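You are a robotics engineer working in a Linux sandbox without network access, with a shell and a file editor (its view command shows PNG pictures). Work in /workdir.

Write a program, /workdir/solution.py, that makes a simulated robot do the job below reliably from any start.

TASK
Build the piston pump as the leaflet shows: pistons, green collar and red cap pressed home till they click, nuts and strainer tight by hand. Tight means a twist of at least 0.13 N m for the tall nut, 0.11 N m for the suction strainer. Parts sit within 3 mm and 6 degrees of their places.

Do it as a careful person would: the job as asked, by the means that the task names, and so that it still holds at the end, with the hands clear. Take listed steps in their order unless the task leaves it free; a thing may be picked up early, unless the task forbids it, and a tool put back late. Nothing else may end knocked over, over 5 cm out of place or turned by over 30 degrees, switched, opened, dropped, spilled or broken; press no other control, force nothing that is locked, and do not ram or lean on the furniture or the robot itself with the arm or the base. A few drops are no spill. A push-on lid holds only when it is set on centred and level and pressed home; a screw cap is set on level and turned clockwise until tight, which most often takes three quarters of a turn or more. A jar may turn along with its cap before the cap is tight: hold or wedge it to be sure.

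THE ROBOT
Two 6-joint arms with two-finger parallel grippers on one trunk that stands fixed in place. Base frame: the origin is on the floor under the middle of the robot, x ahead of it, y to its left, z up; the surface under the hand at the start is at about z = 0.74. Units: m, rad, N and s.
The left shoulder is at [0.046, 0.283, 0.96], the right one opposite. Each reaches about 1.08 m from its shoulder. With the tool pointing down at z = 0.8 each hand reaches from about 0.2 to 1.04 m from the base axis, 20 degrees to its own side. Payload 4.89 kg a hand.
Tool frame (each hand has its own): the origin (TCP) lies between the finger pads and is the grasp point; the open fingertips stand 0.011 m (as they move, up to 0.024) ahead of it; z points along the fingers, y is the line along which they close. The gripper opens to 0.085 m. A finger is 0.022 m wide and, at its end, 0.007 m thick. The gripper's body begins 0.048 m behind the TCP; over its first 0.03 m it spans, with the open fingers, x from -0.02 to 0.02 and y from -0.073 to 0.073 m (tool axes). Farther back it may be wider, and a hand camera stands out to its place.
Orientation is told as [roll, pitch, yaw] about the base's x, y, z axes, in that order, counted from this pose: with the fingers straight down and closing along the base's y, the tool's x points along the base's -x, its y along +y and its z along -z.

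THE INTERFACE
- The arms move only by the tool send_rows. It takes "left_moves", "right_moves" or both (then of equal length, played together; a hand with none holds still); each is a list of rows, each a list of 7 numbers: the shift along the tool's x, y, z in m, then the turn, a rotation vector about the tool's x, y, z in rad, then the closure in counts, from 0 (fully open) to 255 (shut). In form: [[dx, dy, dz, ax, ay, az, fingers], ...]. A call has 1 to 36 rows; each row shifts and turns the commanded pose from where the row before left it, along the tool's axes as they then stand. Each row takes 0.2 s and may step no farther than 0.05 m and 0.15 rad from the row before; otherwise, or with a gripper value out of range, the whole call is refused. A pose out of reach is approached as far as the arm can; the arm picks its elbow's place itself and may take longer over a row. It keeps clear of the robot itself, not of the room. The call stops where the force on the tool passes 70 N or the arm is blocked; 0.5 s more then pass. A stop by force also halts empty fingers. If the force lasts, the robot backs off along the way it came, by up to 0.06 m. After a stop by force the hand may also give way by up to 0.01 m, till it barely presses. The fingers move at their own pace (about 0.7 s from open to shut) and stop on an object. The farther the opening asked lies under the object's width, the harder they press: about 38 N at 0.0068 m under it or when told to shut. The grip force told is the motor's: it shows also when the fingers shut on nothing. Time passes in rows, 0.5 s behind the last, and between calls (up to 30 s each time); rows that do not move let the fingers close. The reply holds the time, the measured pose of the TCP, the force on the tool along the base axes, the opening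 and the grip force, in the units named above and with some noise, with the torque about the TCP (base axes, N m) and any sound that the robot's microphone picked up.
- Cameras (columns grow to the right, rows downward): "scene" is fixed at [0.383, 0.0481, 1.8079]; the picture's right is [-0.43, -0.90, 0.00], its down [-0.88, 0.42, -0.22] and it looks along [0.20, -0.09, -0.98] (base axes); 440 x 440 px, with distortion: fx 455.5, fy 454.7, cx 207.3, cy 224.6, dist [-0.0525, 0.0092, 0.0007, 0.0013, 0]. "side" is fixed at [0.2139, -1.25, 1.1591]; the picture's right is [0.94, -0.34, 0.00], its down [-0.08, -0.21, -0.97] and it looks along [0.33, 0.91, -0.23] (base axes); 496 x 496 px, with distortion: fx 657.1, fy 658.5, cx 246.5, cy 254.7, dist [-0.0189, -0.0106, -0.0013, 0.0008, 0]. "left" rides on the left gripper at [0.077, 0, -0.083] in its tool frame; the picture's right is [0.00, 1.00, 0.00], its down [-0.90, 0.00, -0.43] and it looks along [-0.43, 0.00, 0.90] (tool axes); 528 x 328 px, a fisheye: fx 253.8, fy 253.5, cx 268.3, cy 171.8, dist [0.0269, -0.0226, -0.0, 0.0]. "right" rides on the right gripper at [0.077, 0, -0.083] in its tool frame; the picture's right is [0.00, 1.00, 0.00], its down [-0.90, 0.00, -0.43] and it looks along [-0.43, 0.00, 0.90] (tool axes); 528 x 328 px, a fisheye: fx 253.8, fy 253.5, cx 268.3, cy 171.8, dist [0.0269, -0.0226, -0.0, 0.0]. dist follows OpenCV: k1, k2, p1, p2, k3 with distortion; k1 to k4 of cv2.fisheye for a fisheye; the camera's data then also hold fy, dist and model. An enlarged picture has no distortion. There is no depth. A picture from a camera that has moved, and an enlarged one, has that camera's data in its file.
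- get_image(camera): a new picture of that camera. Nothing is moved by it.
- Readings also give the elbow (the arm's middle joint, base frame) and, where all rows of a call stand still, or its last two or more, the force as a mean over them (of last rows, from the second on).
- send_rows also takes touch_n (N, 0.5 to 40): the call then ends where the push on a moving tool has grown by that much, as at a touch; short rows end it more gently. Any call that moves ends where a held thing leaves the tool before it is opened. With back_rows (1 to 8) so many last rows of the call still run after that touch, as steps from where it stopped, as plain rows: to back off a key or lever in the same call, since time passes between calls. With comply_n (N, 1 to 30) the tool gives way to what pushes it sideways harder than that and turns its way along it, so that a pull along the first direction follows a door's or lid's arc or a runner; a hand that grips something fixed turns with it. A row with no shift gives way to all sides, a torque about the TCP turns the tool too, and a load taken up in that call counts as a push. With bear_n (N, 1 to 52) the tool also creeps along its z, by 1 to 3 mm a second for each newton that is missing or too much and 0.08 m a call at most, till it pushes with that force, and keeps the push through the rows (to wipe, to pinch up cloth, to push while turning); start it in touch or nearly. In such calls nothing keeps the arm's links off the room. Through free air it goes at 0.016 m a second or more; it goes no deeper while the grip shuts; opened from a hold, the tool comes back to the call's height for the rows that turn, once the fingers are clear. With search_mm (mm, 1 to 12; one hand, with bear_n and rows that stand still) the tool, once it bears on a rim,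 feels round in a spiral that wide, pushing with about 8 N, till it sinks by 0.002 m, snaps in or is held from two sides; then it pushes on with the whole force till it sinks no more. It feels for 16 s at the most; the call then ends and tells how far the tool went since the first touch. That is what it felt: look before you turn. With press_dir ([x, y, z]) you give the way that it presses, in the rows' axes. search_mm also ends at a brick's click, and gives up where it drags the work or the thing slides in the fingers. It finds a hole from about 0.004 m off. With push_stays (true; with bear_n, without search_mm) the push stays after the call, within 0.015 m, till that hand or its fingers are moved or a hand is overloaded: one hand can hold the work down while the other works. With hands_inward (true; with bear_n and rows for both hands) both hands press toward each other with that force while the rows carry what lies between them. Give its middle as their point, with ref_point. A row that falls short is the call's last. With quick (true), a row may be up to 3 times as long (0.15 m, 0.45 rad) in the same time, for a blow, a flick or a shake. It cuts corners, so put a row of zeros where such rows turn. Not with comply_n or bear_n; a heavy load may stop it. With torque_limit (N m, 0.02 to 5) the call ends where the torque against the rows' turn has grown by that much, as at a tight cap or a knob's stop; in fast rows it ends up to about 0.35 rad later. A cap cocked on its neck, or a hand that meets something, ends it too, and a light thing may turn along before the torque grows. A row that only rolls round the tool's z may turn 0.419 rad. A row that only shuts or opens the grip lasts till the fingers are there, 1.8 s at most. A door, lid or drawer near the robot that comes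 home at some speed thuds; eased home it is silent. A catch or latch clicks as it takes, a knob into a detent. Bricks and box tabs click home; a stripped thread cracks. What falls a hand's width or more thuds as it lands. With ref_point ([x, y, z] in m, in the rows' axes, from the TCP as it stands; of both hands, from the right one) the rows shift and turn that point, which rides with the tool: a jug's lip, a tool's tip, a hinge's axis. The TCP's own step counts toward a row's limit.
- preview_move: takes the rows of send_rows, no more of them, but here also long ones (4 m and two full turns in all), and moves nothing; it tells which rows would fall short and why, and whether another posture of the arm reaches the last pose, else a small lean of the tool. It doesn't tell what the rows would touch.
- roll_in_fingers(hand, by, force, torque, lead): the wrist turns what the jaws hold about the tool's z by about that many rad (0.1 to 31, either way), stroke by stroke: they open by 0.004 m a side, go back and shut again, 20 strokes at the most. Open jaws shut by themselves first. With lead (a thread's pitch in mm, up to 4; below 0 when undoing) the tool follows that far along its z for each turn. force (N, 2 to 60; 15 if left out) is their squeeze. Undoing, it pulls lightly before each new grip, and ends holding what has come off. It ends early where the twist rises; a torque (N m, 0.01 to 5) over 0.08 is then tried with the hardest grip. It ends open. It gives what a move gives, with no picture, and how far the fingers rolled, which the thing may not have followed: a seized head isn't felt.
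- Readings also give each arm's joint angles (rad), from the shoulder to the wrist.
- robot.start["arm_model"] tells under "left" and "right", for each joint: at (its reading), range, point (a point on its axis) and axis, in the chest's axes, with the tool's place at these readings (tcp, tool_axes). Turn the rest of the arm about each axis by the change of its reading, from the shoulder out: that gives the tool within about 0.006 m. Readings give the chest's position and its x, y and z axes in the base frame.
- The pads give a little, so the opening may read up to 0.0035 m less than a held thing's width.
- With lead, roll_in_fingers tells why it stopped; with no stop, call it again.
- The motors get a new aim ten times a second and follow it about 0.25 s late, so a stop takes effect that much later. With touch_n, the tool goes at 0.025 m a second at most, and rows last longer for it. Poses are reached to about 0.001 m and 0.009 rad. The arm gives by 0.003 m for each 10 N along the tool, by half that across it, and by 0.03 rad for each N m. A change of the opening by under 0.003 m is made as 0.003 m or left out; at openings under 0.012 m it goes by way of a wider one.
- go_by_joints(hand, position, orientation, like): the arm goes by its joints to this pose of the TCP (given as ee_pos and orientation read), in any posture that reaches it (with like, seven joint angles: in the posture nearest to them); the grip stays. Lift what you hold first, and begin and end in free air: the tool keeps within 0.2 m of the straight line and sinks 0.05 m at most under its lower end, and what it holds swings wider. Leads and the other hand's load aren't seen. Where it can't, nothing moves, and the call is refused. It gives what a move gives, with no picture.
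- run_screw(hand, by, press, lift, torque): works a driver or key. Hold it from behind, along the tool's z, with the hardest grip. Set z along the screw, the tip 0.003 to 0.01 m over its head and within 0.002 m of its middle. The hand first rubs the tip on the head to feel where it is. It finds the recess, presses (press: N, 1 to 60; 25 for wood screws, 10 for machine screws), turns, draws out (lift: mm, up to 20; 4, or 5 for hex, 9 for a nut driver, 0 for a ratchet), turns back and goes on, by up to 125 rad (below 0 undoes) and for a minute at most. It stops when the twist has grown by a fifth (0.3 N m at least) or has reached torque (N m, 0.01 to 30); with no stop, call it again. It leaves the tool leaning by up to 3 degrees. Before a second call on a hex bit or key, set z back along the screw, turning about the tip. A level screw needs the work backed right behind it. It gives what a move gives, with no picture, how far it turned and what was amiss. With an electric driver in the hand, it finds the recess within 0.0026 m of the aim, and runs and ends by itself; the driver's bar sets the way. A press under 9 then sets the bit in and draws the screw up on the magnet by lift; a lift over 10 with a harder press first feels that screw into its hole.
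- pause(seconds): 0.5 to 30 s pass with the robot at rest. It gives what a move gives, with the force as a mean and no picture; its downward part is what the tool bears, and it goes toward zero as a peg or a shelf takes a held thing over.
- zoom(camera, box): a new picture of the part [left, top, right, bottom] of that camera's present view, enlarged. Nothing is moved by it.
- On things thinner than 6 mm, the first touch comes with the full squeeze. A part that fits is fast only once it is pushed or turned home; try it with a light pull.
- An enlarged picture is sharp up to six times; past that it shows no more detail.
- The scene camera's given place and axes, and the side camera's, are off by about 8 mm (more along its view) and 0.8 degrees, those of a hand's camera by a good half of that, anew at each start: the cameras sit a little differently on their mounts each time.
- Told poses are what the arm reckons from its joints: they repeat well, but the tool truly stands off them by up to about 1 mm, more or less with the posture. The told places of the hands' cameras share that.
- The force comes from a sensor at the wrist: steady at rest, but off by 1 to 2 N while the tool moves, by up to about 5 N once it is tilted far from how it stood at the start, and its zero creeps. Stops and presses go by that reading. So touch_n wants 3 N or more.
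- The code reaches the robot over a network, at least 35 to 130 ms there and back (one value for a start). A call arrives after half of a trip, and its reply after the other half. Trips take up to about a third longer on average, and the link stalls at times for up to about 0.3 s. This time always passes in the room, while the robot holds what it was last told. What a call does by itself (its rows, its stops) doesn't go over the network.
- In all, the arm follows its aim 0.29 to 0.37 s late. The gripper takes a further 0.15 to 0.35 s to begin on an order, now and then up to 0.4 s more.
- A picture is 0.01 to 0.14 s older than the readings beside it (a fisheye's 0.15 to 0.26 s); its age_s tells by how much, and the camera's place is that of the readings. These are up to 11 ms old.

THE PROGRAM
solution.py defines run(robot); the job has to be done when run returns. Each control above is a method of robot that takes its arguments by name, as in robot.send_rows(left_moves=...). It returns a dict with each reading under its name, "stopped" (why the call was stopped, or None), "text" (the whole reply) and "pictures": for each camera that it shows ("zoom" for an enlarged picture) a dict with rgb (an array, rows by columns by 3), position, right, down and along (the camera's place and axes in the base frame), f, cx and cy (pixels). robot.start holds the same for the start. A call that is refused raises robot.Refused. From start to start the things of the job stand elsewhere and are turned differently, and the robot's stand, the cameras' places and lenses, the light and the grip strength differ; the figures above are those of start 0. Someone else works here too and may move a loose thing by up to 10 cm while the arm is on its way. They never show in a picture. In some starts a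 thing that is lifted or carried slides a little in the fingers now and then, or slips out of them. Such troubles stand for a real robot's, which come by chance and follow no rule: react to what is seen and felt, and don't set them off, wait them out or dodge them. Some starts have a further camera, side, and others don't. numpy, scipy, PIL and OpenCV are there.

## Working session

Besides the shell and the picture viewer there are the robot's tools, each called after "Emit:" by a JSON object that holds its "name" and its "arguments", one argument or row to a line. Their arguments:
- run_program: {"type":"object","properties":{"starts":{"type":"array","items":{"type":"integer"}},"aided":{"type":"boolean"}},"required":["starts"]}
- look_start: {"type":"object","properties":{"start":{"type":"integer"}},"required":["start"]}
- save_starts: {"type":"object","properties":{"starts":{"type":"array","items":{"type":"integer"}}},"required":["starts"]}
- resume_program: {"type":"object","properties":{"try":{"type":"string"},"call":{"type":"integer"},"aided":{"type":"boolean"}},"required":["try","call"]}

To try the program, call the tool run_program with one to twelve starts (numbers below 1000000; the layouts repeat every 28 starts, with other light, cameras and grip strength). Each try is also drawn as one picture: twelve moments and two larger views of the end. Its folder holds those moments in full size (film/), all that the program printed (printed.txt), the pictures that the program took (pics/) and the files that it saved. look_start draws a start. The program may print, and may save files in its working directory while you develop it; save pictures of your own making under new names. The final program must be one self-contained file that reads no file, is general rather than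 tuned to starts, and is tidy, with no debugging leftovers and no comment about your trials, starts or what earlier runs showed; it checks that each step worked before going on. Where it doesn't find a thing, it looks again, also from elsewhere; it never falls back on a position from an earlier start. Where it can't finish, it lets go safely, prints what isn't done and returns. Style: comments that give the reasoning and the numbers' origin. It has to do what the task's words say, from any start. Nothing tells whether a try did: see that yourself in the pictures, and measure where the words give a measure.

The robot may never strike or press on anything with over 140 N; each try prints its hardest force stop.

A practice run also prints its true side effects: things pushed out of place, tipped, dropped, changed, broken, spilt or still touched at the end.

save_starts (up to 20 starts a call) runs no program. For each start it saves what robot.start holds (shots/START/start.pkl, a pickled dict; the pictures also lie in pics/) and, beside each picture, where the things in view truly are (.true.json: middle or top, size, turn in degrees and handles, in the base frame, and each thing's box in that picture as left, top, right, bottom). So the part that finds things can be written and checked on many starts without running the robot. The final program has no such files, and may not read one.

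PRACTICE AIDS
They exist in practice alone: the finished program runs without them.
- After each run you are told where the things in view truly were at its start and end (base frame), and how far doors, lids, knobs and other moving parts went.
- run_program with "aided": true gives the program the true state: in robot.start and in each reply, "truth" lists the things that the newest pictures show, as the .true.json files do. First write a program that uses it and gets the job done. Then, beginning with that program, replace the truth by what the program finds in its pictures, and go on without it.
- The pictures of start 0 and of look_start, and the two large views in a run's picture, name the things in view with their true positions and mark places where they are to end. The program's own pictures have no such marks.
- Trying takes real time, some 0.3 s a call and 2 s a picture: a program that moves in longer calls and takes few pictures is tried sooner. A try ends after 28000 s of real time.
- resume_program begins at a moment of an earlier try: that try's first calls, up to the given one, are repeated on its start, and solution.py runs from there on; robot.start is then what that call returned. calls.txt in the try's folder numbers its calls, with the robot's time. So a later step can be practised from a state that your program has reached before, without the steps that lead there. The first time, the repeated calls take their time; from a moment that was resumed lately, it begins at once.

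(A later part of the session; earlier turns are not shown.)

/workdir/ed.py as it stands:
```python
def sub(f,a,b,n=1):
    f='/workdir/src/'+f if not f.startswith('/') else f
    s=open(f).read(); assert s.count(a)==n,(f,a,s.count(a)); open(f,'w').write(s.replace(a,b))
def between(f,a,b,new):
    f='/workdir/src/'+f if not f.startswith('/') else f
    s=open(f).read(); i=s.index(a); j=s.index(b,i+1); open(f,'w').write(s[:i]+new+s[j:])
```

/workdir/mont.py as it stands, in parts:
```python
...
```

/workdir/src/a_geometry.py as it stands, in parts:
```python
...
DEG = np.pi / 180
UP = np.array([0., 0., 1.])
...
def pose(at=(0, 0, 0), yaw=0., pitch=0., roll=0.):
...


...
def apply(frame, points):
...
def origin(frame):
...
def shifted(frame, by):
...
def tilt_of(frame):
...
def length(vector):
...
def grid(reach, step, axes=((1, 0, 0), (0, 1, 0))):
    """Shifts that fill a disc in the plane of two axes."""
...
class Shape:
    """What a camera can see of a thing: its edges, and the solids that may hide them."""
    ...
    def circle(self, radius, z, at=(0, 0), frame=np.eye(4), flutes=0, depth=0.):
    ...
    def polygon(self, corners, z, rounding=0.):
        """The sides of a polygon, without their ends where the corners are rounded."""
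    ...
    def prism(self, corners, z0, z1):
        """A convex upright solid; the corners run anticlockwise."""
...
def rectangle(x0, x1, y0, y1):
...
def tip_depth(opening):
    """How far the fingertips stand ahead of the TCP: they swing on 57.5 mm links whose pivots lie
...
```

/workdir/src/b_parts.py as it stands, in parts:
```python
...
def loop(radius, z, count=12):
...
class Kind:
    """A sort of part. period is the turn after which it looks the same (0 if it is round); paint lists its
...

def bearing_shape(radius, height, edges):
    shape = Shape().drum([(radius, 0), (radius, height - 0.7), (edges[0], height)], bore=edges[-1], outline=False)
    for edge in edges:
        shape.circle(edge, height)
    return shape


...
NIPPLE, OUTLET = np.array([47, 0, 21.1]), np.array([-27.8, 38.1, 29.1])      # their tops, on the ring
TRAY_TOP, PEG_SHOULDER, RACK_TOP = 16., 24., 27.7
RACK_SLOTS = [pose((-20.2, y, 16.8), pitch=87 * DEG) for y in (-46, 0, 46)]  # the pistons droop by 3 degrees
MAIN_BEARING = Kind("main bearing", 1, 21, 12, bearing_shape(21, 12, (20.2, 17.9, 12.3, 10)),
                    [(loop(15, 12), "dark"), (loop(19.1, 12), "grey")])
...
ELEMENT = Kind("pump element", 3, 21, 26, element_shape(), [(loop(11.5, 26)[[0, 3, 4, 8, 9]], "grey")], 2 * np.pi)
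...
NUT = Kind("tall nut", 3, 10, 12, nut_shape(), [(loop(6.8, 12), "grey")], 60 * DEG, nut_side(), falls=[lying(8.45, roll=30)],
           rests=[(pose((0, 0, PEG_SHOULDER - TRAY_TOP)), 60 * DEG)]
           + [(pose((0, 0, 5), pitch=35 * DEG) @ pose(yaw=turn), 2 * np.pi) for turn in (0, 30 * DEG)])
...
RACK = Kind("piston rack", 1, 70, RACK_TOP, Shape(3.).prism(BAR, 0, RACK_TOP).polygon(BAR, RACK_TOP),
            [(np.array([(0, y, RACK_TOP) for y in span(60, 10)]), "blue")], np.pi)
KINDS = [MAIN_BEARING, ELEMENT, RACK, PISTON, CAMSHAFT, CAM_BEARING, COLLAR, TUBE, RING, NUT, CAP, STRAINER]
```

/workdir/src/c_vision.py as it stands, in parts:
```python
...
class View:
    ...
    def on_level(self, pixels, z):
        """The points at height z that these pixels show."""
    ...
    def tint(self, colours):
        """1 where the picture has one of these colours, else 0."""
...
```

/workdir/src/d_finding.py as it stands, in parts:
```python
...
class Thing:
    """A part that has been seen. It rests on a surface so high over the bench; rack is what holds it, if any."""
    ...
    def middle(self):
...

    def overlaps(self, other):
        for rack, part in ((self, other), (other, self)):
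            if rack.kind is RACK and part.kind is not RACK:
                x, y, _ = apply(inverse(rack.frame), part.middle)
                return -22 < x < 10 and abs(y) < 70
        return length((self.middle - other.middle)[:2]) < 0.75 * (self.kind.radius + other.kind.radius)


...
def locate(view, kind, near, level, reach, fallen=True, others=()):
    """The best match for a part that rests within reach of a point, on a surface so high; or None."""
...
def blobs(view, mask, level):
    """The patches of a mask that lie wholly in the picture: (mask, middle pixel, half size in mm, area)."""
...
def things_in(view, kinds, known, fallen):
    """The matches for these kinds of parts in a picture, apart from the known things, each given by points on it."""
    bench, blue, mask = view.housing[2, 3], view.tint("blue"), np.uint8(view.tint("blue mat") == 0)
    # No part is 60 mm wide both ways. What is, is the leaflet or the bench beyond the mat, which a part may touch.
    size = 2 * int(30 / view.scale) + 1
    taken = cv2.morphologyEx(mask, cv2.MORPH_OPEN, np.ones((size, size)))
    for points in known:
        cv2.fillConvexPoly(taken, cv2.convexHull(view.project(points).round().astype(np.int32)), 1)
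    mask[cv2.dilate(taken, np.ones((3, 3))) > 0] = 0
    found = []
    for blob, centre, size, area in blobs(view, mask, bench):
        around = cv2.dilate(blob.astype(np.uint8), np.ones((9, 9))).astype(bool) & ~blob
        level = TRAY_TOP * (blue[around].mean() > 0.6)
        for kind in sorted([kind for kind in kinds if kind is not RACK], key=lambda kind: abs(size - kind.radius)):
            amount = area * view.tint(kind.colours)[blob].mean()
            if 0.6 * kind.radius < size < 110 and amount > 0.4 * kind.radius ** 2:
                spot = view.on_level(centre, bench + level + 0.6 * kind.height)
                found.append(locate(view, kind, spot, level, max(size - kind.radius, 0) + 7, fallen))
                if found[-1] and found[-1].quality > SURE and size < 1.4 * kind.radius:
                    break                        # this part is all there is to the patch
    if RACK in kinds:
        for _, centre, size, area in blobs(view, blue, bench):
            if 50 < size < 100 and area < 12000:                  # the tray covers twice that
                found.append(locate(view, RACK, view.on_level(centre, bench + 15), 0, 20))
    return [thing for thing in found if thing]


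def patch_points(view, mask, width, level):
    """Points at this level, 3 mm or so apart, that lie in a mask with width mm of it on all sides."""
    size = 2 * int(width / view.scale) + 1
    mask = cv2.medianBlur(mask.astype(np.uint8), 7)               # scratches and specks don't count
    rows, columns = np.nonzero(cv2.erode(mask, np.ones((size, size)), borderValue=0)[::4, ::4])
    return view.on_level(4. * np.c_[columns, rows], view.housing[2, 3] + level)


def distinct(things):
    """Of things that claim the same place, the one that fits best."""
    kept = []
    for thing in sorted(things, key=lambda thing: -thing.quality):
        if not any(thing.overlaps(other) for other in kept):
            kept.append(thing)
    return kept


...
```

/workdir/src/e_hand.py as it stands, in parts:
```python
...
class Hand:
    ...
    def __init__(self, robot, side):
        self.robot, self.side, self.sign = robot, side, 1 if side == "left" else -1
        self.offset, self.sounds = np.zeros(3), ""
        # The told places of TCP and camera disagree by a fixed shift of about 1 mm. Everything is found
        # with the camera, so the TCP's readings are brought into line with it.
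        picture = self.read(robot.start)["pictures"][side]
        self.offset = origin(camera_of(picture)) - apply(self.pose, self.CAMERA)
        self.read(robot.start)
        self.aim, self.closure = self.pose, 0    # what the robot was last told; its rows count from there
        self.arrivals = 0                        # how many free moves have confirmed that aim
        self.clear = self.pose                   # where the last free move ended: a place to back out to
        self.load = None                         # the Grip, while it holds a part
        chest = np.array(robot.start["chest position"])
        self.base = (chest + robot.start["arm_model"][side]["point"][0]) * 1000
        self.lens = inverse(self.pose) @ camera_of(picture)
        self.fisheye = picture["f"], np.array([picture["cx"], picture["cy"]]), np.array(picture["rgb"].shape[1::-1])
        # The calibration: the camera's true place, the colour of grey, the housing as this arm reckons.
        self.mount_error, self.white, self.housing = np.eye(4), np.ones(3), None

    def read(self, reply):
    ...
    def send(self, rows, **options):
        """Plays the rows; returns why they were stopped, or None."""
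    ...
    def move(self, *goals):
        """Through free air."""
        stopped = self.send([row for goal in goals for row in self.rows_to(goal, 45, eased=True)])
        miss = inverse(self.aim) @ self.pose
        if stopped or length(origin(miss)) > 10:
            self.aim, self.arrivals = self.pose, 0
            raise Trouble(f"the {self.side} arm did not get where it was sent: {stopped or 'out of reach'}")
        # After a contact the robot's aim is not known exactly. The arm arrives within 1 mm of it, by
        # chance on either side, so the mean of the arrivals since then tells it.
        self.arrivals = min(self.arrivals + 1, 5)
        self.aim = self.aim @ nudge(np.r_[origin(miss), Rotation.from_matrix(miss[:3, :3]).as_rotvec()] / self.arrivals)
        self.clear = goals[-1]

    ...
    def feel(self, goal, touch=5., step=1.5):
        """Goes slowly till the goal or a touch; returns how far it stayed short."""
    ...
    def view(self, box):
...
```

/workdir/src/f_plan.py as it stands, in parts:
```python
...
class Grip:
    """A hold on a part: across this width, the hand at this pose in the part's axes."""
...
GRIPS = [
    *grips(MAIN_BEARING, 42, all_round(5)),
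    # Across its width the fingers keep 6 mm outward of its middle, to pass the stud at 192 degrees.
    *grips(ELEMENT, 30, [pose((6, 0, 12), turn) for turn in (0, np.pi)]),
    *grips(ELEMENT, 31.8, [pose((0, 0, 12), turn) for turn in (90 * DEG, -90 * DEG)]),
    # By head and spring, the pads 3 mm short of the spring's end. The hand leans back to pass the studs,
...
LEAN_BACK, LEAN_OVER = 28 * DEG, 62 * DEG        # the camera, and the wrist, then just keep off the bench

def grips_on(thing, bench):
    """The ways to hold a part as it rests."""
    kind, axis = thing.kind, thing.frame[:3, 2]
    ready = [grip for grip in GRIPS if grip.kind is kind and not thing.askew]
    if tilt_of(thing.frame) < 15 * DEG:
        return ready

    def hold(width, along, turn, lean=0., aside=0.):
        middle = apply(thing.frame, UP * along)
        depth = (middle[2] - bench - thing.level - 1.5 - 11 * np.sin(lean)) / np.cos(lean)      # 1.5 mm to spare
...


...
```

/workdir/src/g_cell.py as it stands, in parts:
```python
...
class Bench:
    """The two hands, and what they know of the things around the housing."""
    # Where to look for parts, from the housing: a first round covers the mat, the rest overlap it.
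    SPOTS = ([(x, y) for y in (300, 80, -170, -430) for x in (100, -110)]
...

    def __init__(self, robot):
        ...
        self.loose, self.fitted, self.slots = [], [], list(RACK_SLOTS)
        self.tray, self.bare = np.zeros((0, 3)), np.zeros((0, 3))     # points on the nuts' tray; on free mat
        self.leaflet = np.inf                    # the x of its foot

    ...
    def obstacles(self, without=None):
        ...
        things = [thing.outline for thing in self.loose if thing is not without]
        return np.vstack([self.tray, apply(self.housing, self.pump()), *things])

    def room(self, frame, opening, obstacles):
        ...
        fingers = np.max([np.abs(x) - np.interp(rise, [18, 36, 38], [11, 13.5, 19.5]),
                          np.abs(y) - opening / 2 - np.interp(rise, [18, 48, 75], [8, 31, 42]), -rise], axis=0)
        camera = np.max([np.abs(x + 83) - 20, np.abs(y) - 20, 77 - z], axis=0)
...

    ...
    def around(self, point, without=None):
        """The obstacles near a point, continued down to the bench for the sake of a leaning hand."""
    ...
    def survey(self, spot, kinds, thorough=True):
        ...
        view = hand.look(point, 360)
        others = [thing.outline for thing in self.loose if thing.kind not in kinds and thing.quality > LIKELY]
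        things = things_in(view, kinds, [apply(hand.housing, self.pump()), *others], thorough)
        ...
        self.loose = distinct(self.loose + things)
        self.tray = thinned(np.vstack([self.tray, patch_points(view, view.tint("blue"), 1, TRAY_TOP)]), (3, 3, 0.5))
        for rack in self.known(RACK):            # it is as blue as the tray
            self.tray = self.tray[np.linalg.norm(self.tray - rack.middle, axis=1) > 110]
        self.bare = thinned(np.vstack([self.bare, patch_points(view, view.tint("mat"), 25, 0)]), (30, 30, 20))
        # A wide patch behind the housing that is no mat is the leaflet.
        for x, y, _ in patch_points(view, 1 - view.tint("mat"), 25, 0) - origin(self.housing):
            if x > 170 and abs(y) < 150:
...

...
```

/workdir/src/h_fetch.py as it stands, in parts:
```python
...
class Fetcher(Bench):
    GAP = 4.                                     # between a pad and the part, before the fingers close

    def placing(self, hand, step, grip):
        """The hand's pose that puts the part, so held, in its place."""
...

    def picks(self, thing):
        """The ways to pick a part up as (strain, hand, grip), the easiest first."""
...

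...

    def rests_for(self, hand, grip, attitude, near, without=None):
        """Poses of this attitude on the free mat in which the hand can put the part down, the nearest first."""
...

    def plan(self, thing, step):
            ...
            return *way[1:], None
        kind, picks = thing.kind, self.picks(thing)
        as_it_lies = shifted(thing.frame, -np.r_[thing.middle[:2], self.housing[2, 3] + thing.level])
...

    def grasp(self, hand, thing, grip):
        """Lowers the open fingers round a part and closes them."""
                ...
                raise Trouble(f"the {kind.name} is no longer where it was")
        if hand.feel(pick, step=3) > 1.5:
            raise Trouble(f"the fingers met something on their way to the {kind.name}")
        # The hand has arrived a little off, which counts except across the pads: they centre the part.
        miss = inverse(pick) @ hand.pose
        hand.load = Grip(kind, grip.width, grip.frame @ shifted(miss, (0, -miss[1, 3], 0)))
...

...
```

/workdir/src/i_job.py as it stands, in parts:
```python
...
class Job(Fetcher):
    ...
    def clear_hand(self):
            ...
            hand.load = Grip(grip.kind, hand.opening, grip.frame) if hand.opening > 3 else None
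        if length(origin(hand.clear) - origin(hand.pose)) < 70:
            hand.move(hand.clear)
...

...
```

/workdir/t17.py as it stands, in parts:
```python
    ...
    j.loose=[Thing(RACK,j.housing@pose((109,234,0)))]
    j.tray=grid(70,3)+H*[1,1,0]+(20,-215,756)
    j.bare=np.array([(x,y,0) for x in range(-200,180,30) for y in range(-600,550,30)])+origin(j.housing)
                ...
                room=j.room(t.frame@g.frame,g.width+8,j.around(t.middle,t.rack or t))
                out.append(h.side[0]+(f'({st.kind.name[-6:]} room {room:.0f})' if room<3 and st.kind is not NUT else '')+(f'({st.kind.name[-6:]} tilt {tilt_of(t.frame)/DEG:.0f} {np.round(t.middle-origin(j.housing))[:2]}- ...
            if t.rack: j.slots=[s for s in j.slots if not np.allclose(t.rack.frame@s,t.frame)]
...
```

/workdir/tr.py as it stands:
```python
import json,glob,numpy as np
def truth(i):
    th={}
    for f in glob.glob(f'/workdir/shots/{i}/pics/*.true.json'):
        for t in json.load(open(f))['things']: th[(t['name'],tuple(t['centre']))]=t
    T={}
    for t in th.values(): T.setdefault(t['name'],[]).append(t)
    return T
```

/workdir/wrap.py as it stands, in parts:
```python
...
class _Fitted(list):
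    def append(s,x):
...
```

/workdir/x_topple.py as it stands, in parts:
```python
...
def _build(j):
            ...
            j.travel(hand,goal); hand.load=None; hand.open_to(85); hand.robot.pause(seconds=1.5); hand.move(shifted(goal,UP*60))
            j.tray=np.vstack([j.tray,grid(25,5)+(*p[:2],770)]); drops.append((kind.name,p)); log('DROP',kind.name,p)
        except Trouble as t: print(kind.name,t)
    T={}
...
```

```bash
cd /workdir && cat > /tmp/e.py <<'E'
exec(open('/workdir/ed.py').read())
sub('b_parts.py','def bearing_shape','''def tray_shape():
    """Its three pegs stand along the side at -x."""
    shape = Shape(3.).polygon(rectangle(-75, 75, -73, 73), TRAY_TOP, rounding=3).prism(rectangle(-75, 75, -73, 73), 0, TRAY_TOP)
    for y in (-48, 0, 48):
        shape.circle(7.5, PEG_SHOULDER, (-52, y)).circle(4.2, PEG_TOP, (-52, y)).circle(5.2, TRAY_TOP, (48, y))
    return shape.circle(10.3, TRAY_TOP, (-4, 42))


def bearing_shape''')
sub('b_parts.py','TRAY_TOP, PEG_SHOULDER, RACK_TOP = 16., 24., 27.7','TRAY_TOP, PEG_SHOULDER, PEG_TOP, RACK_TOP = 16., 24., 30., 27.7')
sub('b_parts.py','KINDS = [MAIN_BEARING, ELEMENT, RACK,','''TRAY = Kind("nuts' tray", 1, 75, TRAY_TOP, tray_shape(), [(loop(35, TRAY_TOP), "blue")], 2 * np.pi)
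KINDS = [TRAY, RACK, MAIN_BEARING, ELEMENT,''')
sub('d_finding.py','''    def overlaps(self, other):
''','''    def overlaps(self, other):
        if (self.kind is TRAY) != (other.kind is TRAY):
            return False
''')
between('d_finding.py','    if RACK in kinds:','    return [thing for thing in found if thing]','''    for _, centre, size, area in blobs(view, blue, bench):
        kind = RACK if area < 12000 else TRAY                     # they cover some 6000 and 23000 square mm
        if kind in kinds and 50 < size < 130:
            found.append(locate(view, kind, view.on_level(centre, bench + 15), 0, 20))
''')
sub('d_finding.py','if kind is not RACK], key','if kind not in (RACK, TRAY)], key')
between('d_finding.py','def patch_points','def distinct','''def wide_patches(view, mask):
    """Points on the bench, 3 mm or so apart, that lie in a mask with 25 mm of it on all sides."""
    size = 2 * int(25 / view.scale) + 1
    mask = cv2.medianBlur(mask.astype(np.uint8), 7)               # scratches and specks don't count
    rows, columns = np.nonzero(cv2.erode(mask, np.ones((size, size)), borderValue=0)[::4, ::4])
    return view.on_level(4. * np.c_[columns, rows], view.housing[2, 3])


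''')
sub('g_cell.py','''        self.tray, self.bare = np.zeros((0, 3)), np.zeros((0, 3))     # points on the nuts' tray; on free mat
''','''        self.bare, self.snags = np.zeros((0, 3)), np.zeros((0, 3))    # points of free mat; where fingers were stopped
''')
sub('g_cell.py','np.vstack([self.tray, apply(self.housing','np.vstack([self.snags, apply(self.housing')
between('g_cell.py','        self.tray = thinned','        self.bare = thinned','')
sub('g_cell.py','patch_points(view, view.tint("mat"), 25, 0)','wide_patches(view, view.tint("mat"))')
sub('g_cell.py','patch_points(view, 1 - view.tint("mat"), 25, 0)','wide_patches(view, 1 - view.tint("mat"))')
sub('g_cell.py','if thing.kind not in kinds and thing.quality','if thing.kind not in [*kinds, TRAY] and thing.quality')
between('f_plan.py','def grips_on','    def hold(','''def ready_grips(thing):
    return [grip for grip in GRIPS if grip.kind is thing.kind and not thing.askew]


def grips_on(thing, bench):
    """All the ways to hold a part as it rests, if only to put it down elsewhere."""
    kind, axis, ready = thing.kind, thing.frame[:3, 2], ready_grips(thing)
    if tilt_of(thing.frame) < 15 * DEG:          # with the pads' edges, where it stands close to something
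        return ready + [Grip(kind, grip.width, grip.frame @ pose((aside, 0, 0))) for grip in ready for aside in (-7, 7)]

''')
between('h_fetch.py','    def picks(','    def rests_for','''    def picks(self, thing, holds):
        """Of these holds, the ways to pick a part up as (strain, hand, grip), the easiest first."""
        obstacles = self.around(thing.middle, without=thing.rack or thing)
        ways = [(self.strain(hand, thing.frame @ grip.frame, grip.width + 2 * self.GAP, obstacles)
                 + (hand is not self.active) + 3 * (grip not in GRIPS), hand, grip) for hand in self.hands for grip in holds]
        return sorted([way for way in ways if way[0] < np.inf], key=lambda way: way[0])

    def direct(self, thing, step):
        """The easiest (strain, hand, grip) that takes the part straight to its place, or None."""
        ways = [(strain + self.strain(hand, shifted(self.placing(hand, step, grip), UP * step.entry)) + 10 * abs(grip.frame[1, 2]), hand, grip)
                for strain, hand, grip in self.picks(thing, ready_grips(thing))]
        return min([way for way in ways if way[0] < np.inf], key=lambda way: way[0], default=None)

''')
between('h_fetch.py','        kind, picks = thing.kind','    def grasp','''        kind, bench = thing.kind, self.housing[2, 3]
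        picks = self.picks(thing, grips_on(thing, bench))

        def leading(attitude, ways):
            return [way for way in ways if tilt_of(attitude @ way[2].frame) < LEAN_OVER + 18 * DEG]
        upright, as_it_lies = kind.rests[0][0], shifted(thing.frame, -np.r_[thing.middle[:2], bench + thing.level])
        for attitude in (upright, as_it_lies):
            for _, hand, grip in leading(attitude, picks)[:6]:
                for rest in self.rests_for(hand, grip, attitude, thing.middle, thing):
                    moved = Thing(kind, rest)
                    if self.direct(moved, step) or moved.askew and leading(upright, self.picks(moved, grips_on(moved, bench))):
                        return hand, grip, rest
        return None, None, None

''')
sub('h_fetch.py','''        if hand.feel(pick, step=3) > 1.5:
            raise''','''        if hand.feel(pick, step=3) > 1.5:
            tips = [(0, side * (hand.opening / 2 + 4), -tip_depth(hand.opening)) for side in (-1, 1)]
            self.snags = np.vstack([self.snags, apply(hand.pose, tips)])
            raise''')
sub('e_hand.py','''        stopped = self.send([row for goal''','''        self.clear = None
        stopped = self.send([row for goal''')
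sub('e_hand.py','self.clear = self.pose                   # where the last free move ended: a place to back out to','self.clear = None                        # where the last free move ended, if it did: a place to back out to')
sub('i_job.py','if length(origin(hand.clear)','if hand.clear is not None and length(origin(hand.clear)')
sub('/workdir/x_topple.py','j.tray=np.vstack([j.tray,','j.snags=np.vstack([j.snags,')
sub('/workdir/t17.py',"j.tray=grid(70,3)+H*[1,1,0]+(20,-215,756)","j.loose.append(Thing(TRAY,j.housing@pose((20.2,-215,0))))")
sub('/workdir/t17.py',"if room<3 and st.kind is not NUT else","if room<2 else")
E
python3 /tmp/e.py; (python3 t19.py 023_start33 249 253 269 273 | grep -v "^  "; python3 t19.py 024_start0 $(ls runs/024_start0/fits/*.pkl | sed -n 12,19p | sed -E 's/.*\/0*([0-9]+).pkl/\1/') | grep -v "^  ") & python3 t17.py; wait
```

```text
249 5.6 [("nuts' tray", 0.91, [607, -331, 748], 0), ('tall nut', 0.82, [570, -292, 762], 0)]
253 4.0 [('tall nut', 0.91, [570, -293, 762], 0), ('transfer tube', 0.82, [463, -360, 747], 90), ('suction strainer', 0.82, [408, -239, 759], 0)]
269 5.9 [("nuts' tray", 0.91, [606, -331, 748], 0), ('tall nut', 0.85, [570, -293, 762], 0), ('transfer tube', 0.83, [463, -360, 747], 90)]
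273 1.1 [('main bearing', 0.93, [600, 1, 746], 0), ('tall nut', 0.81, [570, -292, 762], 0)]
0 [633. -14.] l l l l l l l r r - r r r(r tube tilt 0 [ -62. -206.]->[-110. -210.] lean 0) r r r r - - 2s
1 [ 633. -214.] r r r r r r r r r - r r r r r r r - - 2s
2 [ 583. -164.] r r r r r r r r r - r r r(r tube tilt 0 [ -67. -242.]->[-110. -240.] lean 0) r r r tall nut:NONE[ -15. -167.   27.] - - 2s
3 [ 533. -114.] r r r r r r r r r - r r r r r r r - - 2s
4 [583. -64.] r r r r r r r r r - r r r r r r tall nut:NONE[ -45. -263.   26.] - - 2s
5 [ 583. -114.] r r r r r r r r r - r r r r r r r - - 2s
6 [ 733. -214.] r r r r r r r r r - r r r r r tall nut:NONE[ -30. -168.   30.] tall nut:NONE[ -30. -264.   30.] - - 2s
7 [ 683. -114.] r r r r r r l r r - r r r r r tall nut:NONE[ -30. -168.   30.] r(ll nut room 1)(ll nut tilt 0 [ -39. -247.]->[  10. -240.] lean 0) - - 2s
8 [583. -64.] r r r r r r r r r - r r r r r r tall nut:NONE[ -30. -168.   30.] - - 2s
9 [683. -64.] r r r l l l l l l - l r r(r tube tilt 0 [196. -43.]->[160. -30.] lean 0) r r r tall nut:NONE[ -30. -168.   30.] - - 2s
10 [ 583. -214.] r r r r r r r r r - r r r(r tube tilt 0 [  39. -135.]->[ 130. -120.] lean 0) r r r tall nut:NONE[ -31. -264.   30.] - - 3s
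11 [533. -64.] r r r r r r r r r - r r r(r tube tilt 90 [-116.   70.]->[-140.  120.] lean 62) r r r tall nut:NONE[ -30. -264.   30.] - - 2s
12 [ 633. -114.] r r r r r r r r r - r r r r r r tall nut:NONE[ -42. -178.   26.] - - 2s
13 [533. -64.] r r r r r r r r r - r r r r r r r - - 2s
14 [533. -14.] r r r r r r l r r - r r r r r r tall nut:NONE[ -30. -264.   30.] - - 2s
15 [ 633. -114.] r r r r r r r r r - r r r r r r tall nut:NONE[ -30. -168.   30.] - - 2s
16 [683. -64.] r r r r r r l r r - r r r r r r r - - 2s
17 [ 533. -164.] r r r r r r r r r - r r r r r r tall nut:NONE[ -30. -264.   30.] - - 2s
18 [683. -64.] r r r l l l l l l - l l r r r r tall nut:NONE[ -24. -202.   26.] - - 2s
19 [ 633. -164.] r r r r r r r r r - r r r r r r tall nut:NONE[ -45. -167.   27.] - - 2s
20 [683. -14.] r r r r l l l l l - l l r r r r tall nut:NONE[ -30. -168.   30.] - - 2s
21 [683. -14.] l l l l l l l r r - r r transfer tube:NONE[ 254. -203.   15.] r r r r - - 2s
22 [783.  36.] l l l l l l l r l - l l r r r(ll nut tilt 0 [  30. -190.]->[-110. -180.] lean 0) r r - - 2s
23 [ 733. -214.] r r r r r r r r r - r r r r r r tall nut:NONE[ -30. -168.   30.] - - 2s
24 [583. -64.] r r r r r r r r l - l r r(r tube tilt 0 [ 107. -254.]->[ 130. -300.] lean 0) r r tall nut:NONE[ -15. -170.   26.] tall nut:NONE[ -30. -264.   30.] - - 2s
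25 [483. -64.] r r r r r r r r r - r r r r r tall nut:NONE[ -29. -169.   30.] tall nut:NONE[ -27. -232.   26.] - - 2s
26 [ 633. -114.] r r r r r r r r r - r r r r r r tall nut:NONE[ -30. -168.   30.] - - 2s
27 [ 683. -214.] r r r r r r r r r - r r r r r r r - - 2s
38 5.0 [('piston rack', 0.95, [744, 220, 753], 0), ('main bearing', 0.89, [610, 325, 745], 0), ('pump element', 0.78, [696, 322, 752], 0), ('pump element', 0.77, [665, 155, 752], 0)]
41 1.8 [('main bearing', 0.94, [609, 325, 745], 0), ('green collar', 0.92, [575, 138, 743], 0), ('cam bearing', 0.86, [463, 159, 746], 0), ('pump element', 0.72, [665, 154, 752], 0)]
44 2.9 [('green collar', 0.94, [575, 138, 743], 0), ('pump element', 0.75, [665, 154, 752], 0)]
47 4.5 [('green collar', 0.92, [575, 138, 743], 0), ('suction strainer', 0.8, [478, -81, 757], 0), ('pump element', 0.77, [665, 154, 752], 0), ('pump element', 0.76, [507, 85, 752], 0), ('cam bearing', 0.75, [464, 158, 746], 0)]
51 6.0 [("nuts' tray", 0.89, [654, -231, 748], 0), ('tall nut', 0.89, [690, -213, 766], 35), ('tall nut', 0.81, [643, -224, 762], 0), ('tall nut', 0.79, [642, -277, 766], 35), ('camshaft', 0.78, [754, -183, 772], 0), ('transfer tube', 0.75, [570, -221, 755], 0), ('transfer tube', 0.74, [764, -295, 755], 0)]
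54 4.2 [('red cap', 0.91, [531, -212, 747], 0), ('tall nut', 0.9, [644, -225, 762], 0), ('tall nut', 0.89, [641, -275, 762], 0), ('tall nut', 0.88, [688, -213, 762], 0), ('suction strainer', 0.87, [476, -82, 758], 0), ('transfer tube', 0.72, [570, -221, 755], 0), ('transfer tube', 0.69, [557, -334, 755], 0)]
57 1.9 [('collector ring', 0.96, [686, -419, 754], 0), ('transfer tube', 0.7, [763, -295, 755], 0)]
60 1.0 [('tall nut', 0.85, [640, -275, 762], 0), ('transfer tube', 0.69, [557, -334, 755], 0)]
```

```bash
cd /workdir && cat > /tmp/e.py <<'E'
exec(open('/workdir/ed.py').read())
sub('g_cell.py','''np.abs(y) - opening / 2 - np.interp(rise, [18, 48, 75], [8, 31, 42]), -rise], axis=0)''','''np.abs(y) - opening / 2 - np.interp(rise, [18, 48, 75], [8, 31, 42]), -rise,
                          np.minimum(opening / 2 - self.GAP - np.abs(y), 40 - rise)], axis=0)''')
sub('h_fetch.py','''    GAP = 4.                                     # between a pad and the part, before the fingers close

''','')
sub('g_cell.py','''    # Where to look for parts''','''    GAP = 4.                                     # between a pad and the part, before the fingers close
    # Where to look for parts''')
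E
python3 /tmp/e.py; python3 t17.py | grep -E "NONE|nut"; python3 mont.py v/a.png 3 1.2 shots/21/pics/*scene.png shots/21/pics/*side.png shots/9/pics/*scene.png 2>&1 || ls shots/21/pics
```

```text
2 [ 583. -164.] r r r r r r r r r - r r r(r tube tilt 0 [ -67. -242.]->[-110. -240.] lean 0) r r r tall nut:NONE[ -15. -167.   27.] - - 2s
4 [583. -64.] r r r r r r r r r - r r r r r r tall nut:NONE[ -45. -263.   26.] - - 2s
7 [ 683. -114.] r r r r r r l r r - r r r r r r r(ll nut room 1)(ll nut tilt 0 [ -39. -247.]->[  10. -240.] lean 0) - - 2s
12 [ 633. -114.] r r r r r r r r r - r r r r r r tall nut:NONE[ -42. -178.   26.] - - 2s
18 [683. -64.] r r r l l l l l l - l l r r r r tall nut:NONE[ -24. -202.   26.] - - 2s
19 [ 633. -164.] r r r r r r r r r - r r r r r r tall nut:NONE[ -45. -167.   27.] - - 2s
21 [683. -14.] l l l l l l l r r - r r transfer tube:NONE[ 254. -203.   15.] r r r r - - 2s
22 [783.  36.] l l l l l l l r l - l l r r r(ll nut tilt 0 [  30. -190.]->[-110. -180.] lean 0) r r - - 2s
24 [583. -64.] r r r r r r r r l - l r r(r tube tilt 0 [ 107. -254.]->[ 130. -300.] lean 0) r r r tall nut:NONE[ -15. -170.   26.] - - 2s
25 [483. -64.] r r r r r r r r r - r r r r r r tall nut:NONE[ -27. -232.   26.] - - 2s
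```

```bash
cd /workdir && ls && wc -l src/*.py && cat t17.py
```

```text
bak
build.py
d1.py
d2.py
d3.py
d4.py
dev.py
ed.py
explib.py
fitdim.py
g1.pkl
g1.py
g2.py
g3.py
g4.py
g5.py
held.py
lg.sh
main.py
mont.py
pg.py
pics
runs
shots
solution.py
src
start0
t1.py
t10.py
t11.py
t12.py
t13.py
t14.py
t15.py
t16.py
t17.py
t18.py
t19.py
t2.py
t3.py
t4.py
t5.py
t6.py
t7.py
t8.py
t9.py
tr.py
v
wrap.py
x_arr.py
x_fast.py
x_nut.py
x_topple.py
  209 src/a_geometry.py
  188 src/b_parts.py
  181 src/c_vision.py
  172 src/d_finding.py
  189 src/e_hand.py
  103 src/f_plan.py
  203 src/g_cell.py
  121 src/h_fetch.py
  254 src/i_job.py
 1620 total
from dev import *
from tr import truth
import sys
class R:
    Refused=Exception
    def __init__(s,i): s.start=pickle.load(open(f'shots/{i}/start.pkl','rb'))
for i in range(28):
    T=truth(i); j=Job(R(i)); t0=time.time()
    P=np.array([p['centre'] for p in T.get('sprung piston',[])])*1e3
    hs=[k for k in T if 'housing' in k]
    if hs: H=np.array(T[hs[0]][0]['centre'])*1e3
    elif len(P)==3: H=P.mean(0)-(102,234,0)
    else: print(i,'no housing',len(P)); continue
    j.housing=pose((H[0],H[1],740)); j.leaflet=H[0]+195
    for h in j.hands: h.housing=j.housing
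    j.loose=[Thing(RACK,j.housing@pose((109,234,0)))]
    j.loose.append(Thing(TRAY,j.housing@pose((20.2,-215,0))))
    j.bare=np.array([(x,y,0) for x in range(-200,180,30) for y in range(-600,550,30)])+origin(j.housing)
    for n,ts in T.items():
        if n in NAMED and n!='sprung piston':
            k=NAMED[n]
            for t in ts:
                c=np.array(t['centre'])*1e3; tilt=0 if k is ELEMENT else t['tilt']; tilt=min(tilt,180-tilt)
                f=pose(c,t['yaw']*DEG,tilt*DEG)@pose(-k.middle)
                j.loose.append(Thing(k,f,level=16*(t['foot_top_z'][0]>.75)))
    out=[]
    for st in leaflet():
        th=j.known(st.kind)
        if th:
            t=max(th,key=lambda t:-(j.direct(t,st) or [99])[0]); h,g,r=j.plan(t,st)
            if h is None: out.append(f'{st.kind.name}:NONE{np.round(t.middle-origin(j.housing))}')
            else:
                room=j.room(t.frame@g.frame,g.width+8,j.around(t.middle,t.rack or t))
                out.append(h.side[0]+(f'({st.kind.name[-6:]} room {room:.0f})' if room<2 else '')+(f'({st.kind.name[-6:]} tilt {tilt_of(t.frame)/DEG:.0f} {np.round(t.middle-origin(j.housing))[:2]}->{np.round(origin(r)-origin(j.housing))[:2]} lean {tilt_of(r@g.frame)/DEG:.0f})' if r is not None else '')); j.active=h
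            if t.rack: j.slots=[s for s in j.slots if not np.allclose(t.rack.frame@s,t.frame)]
            else: j.loose.remove(t)
        else: out.append('-')
        j.fitted.append(st)
    print(i,np.round(H[:2]),' '.join(out),f'{time.time()-t0:.0f}s')
```

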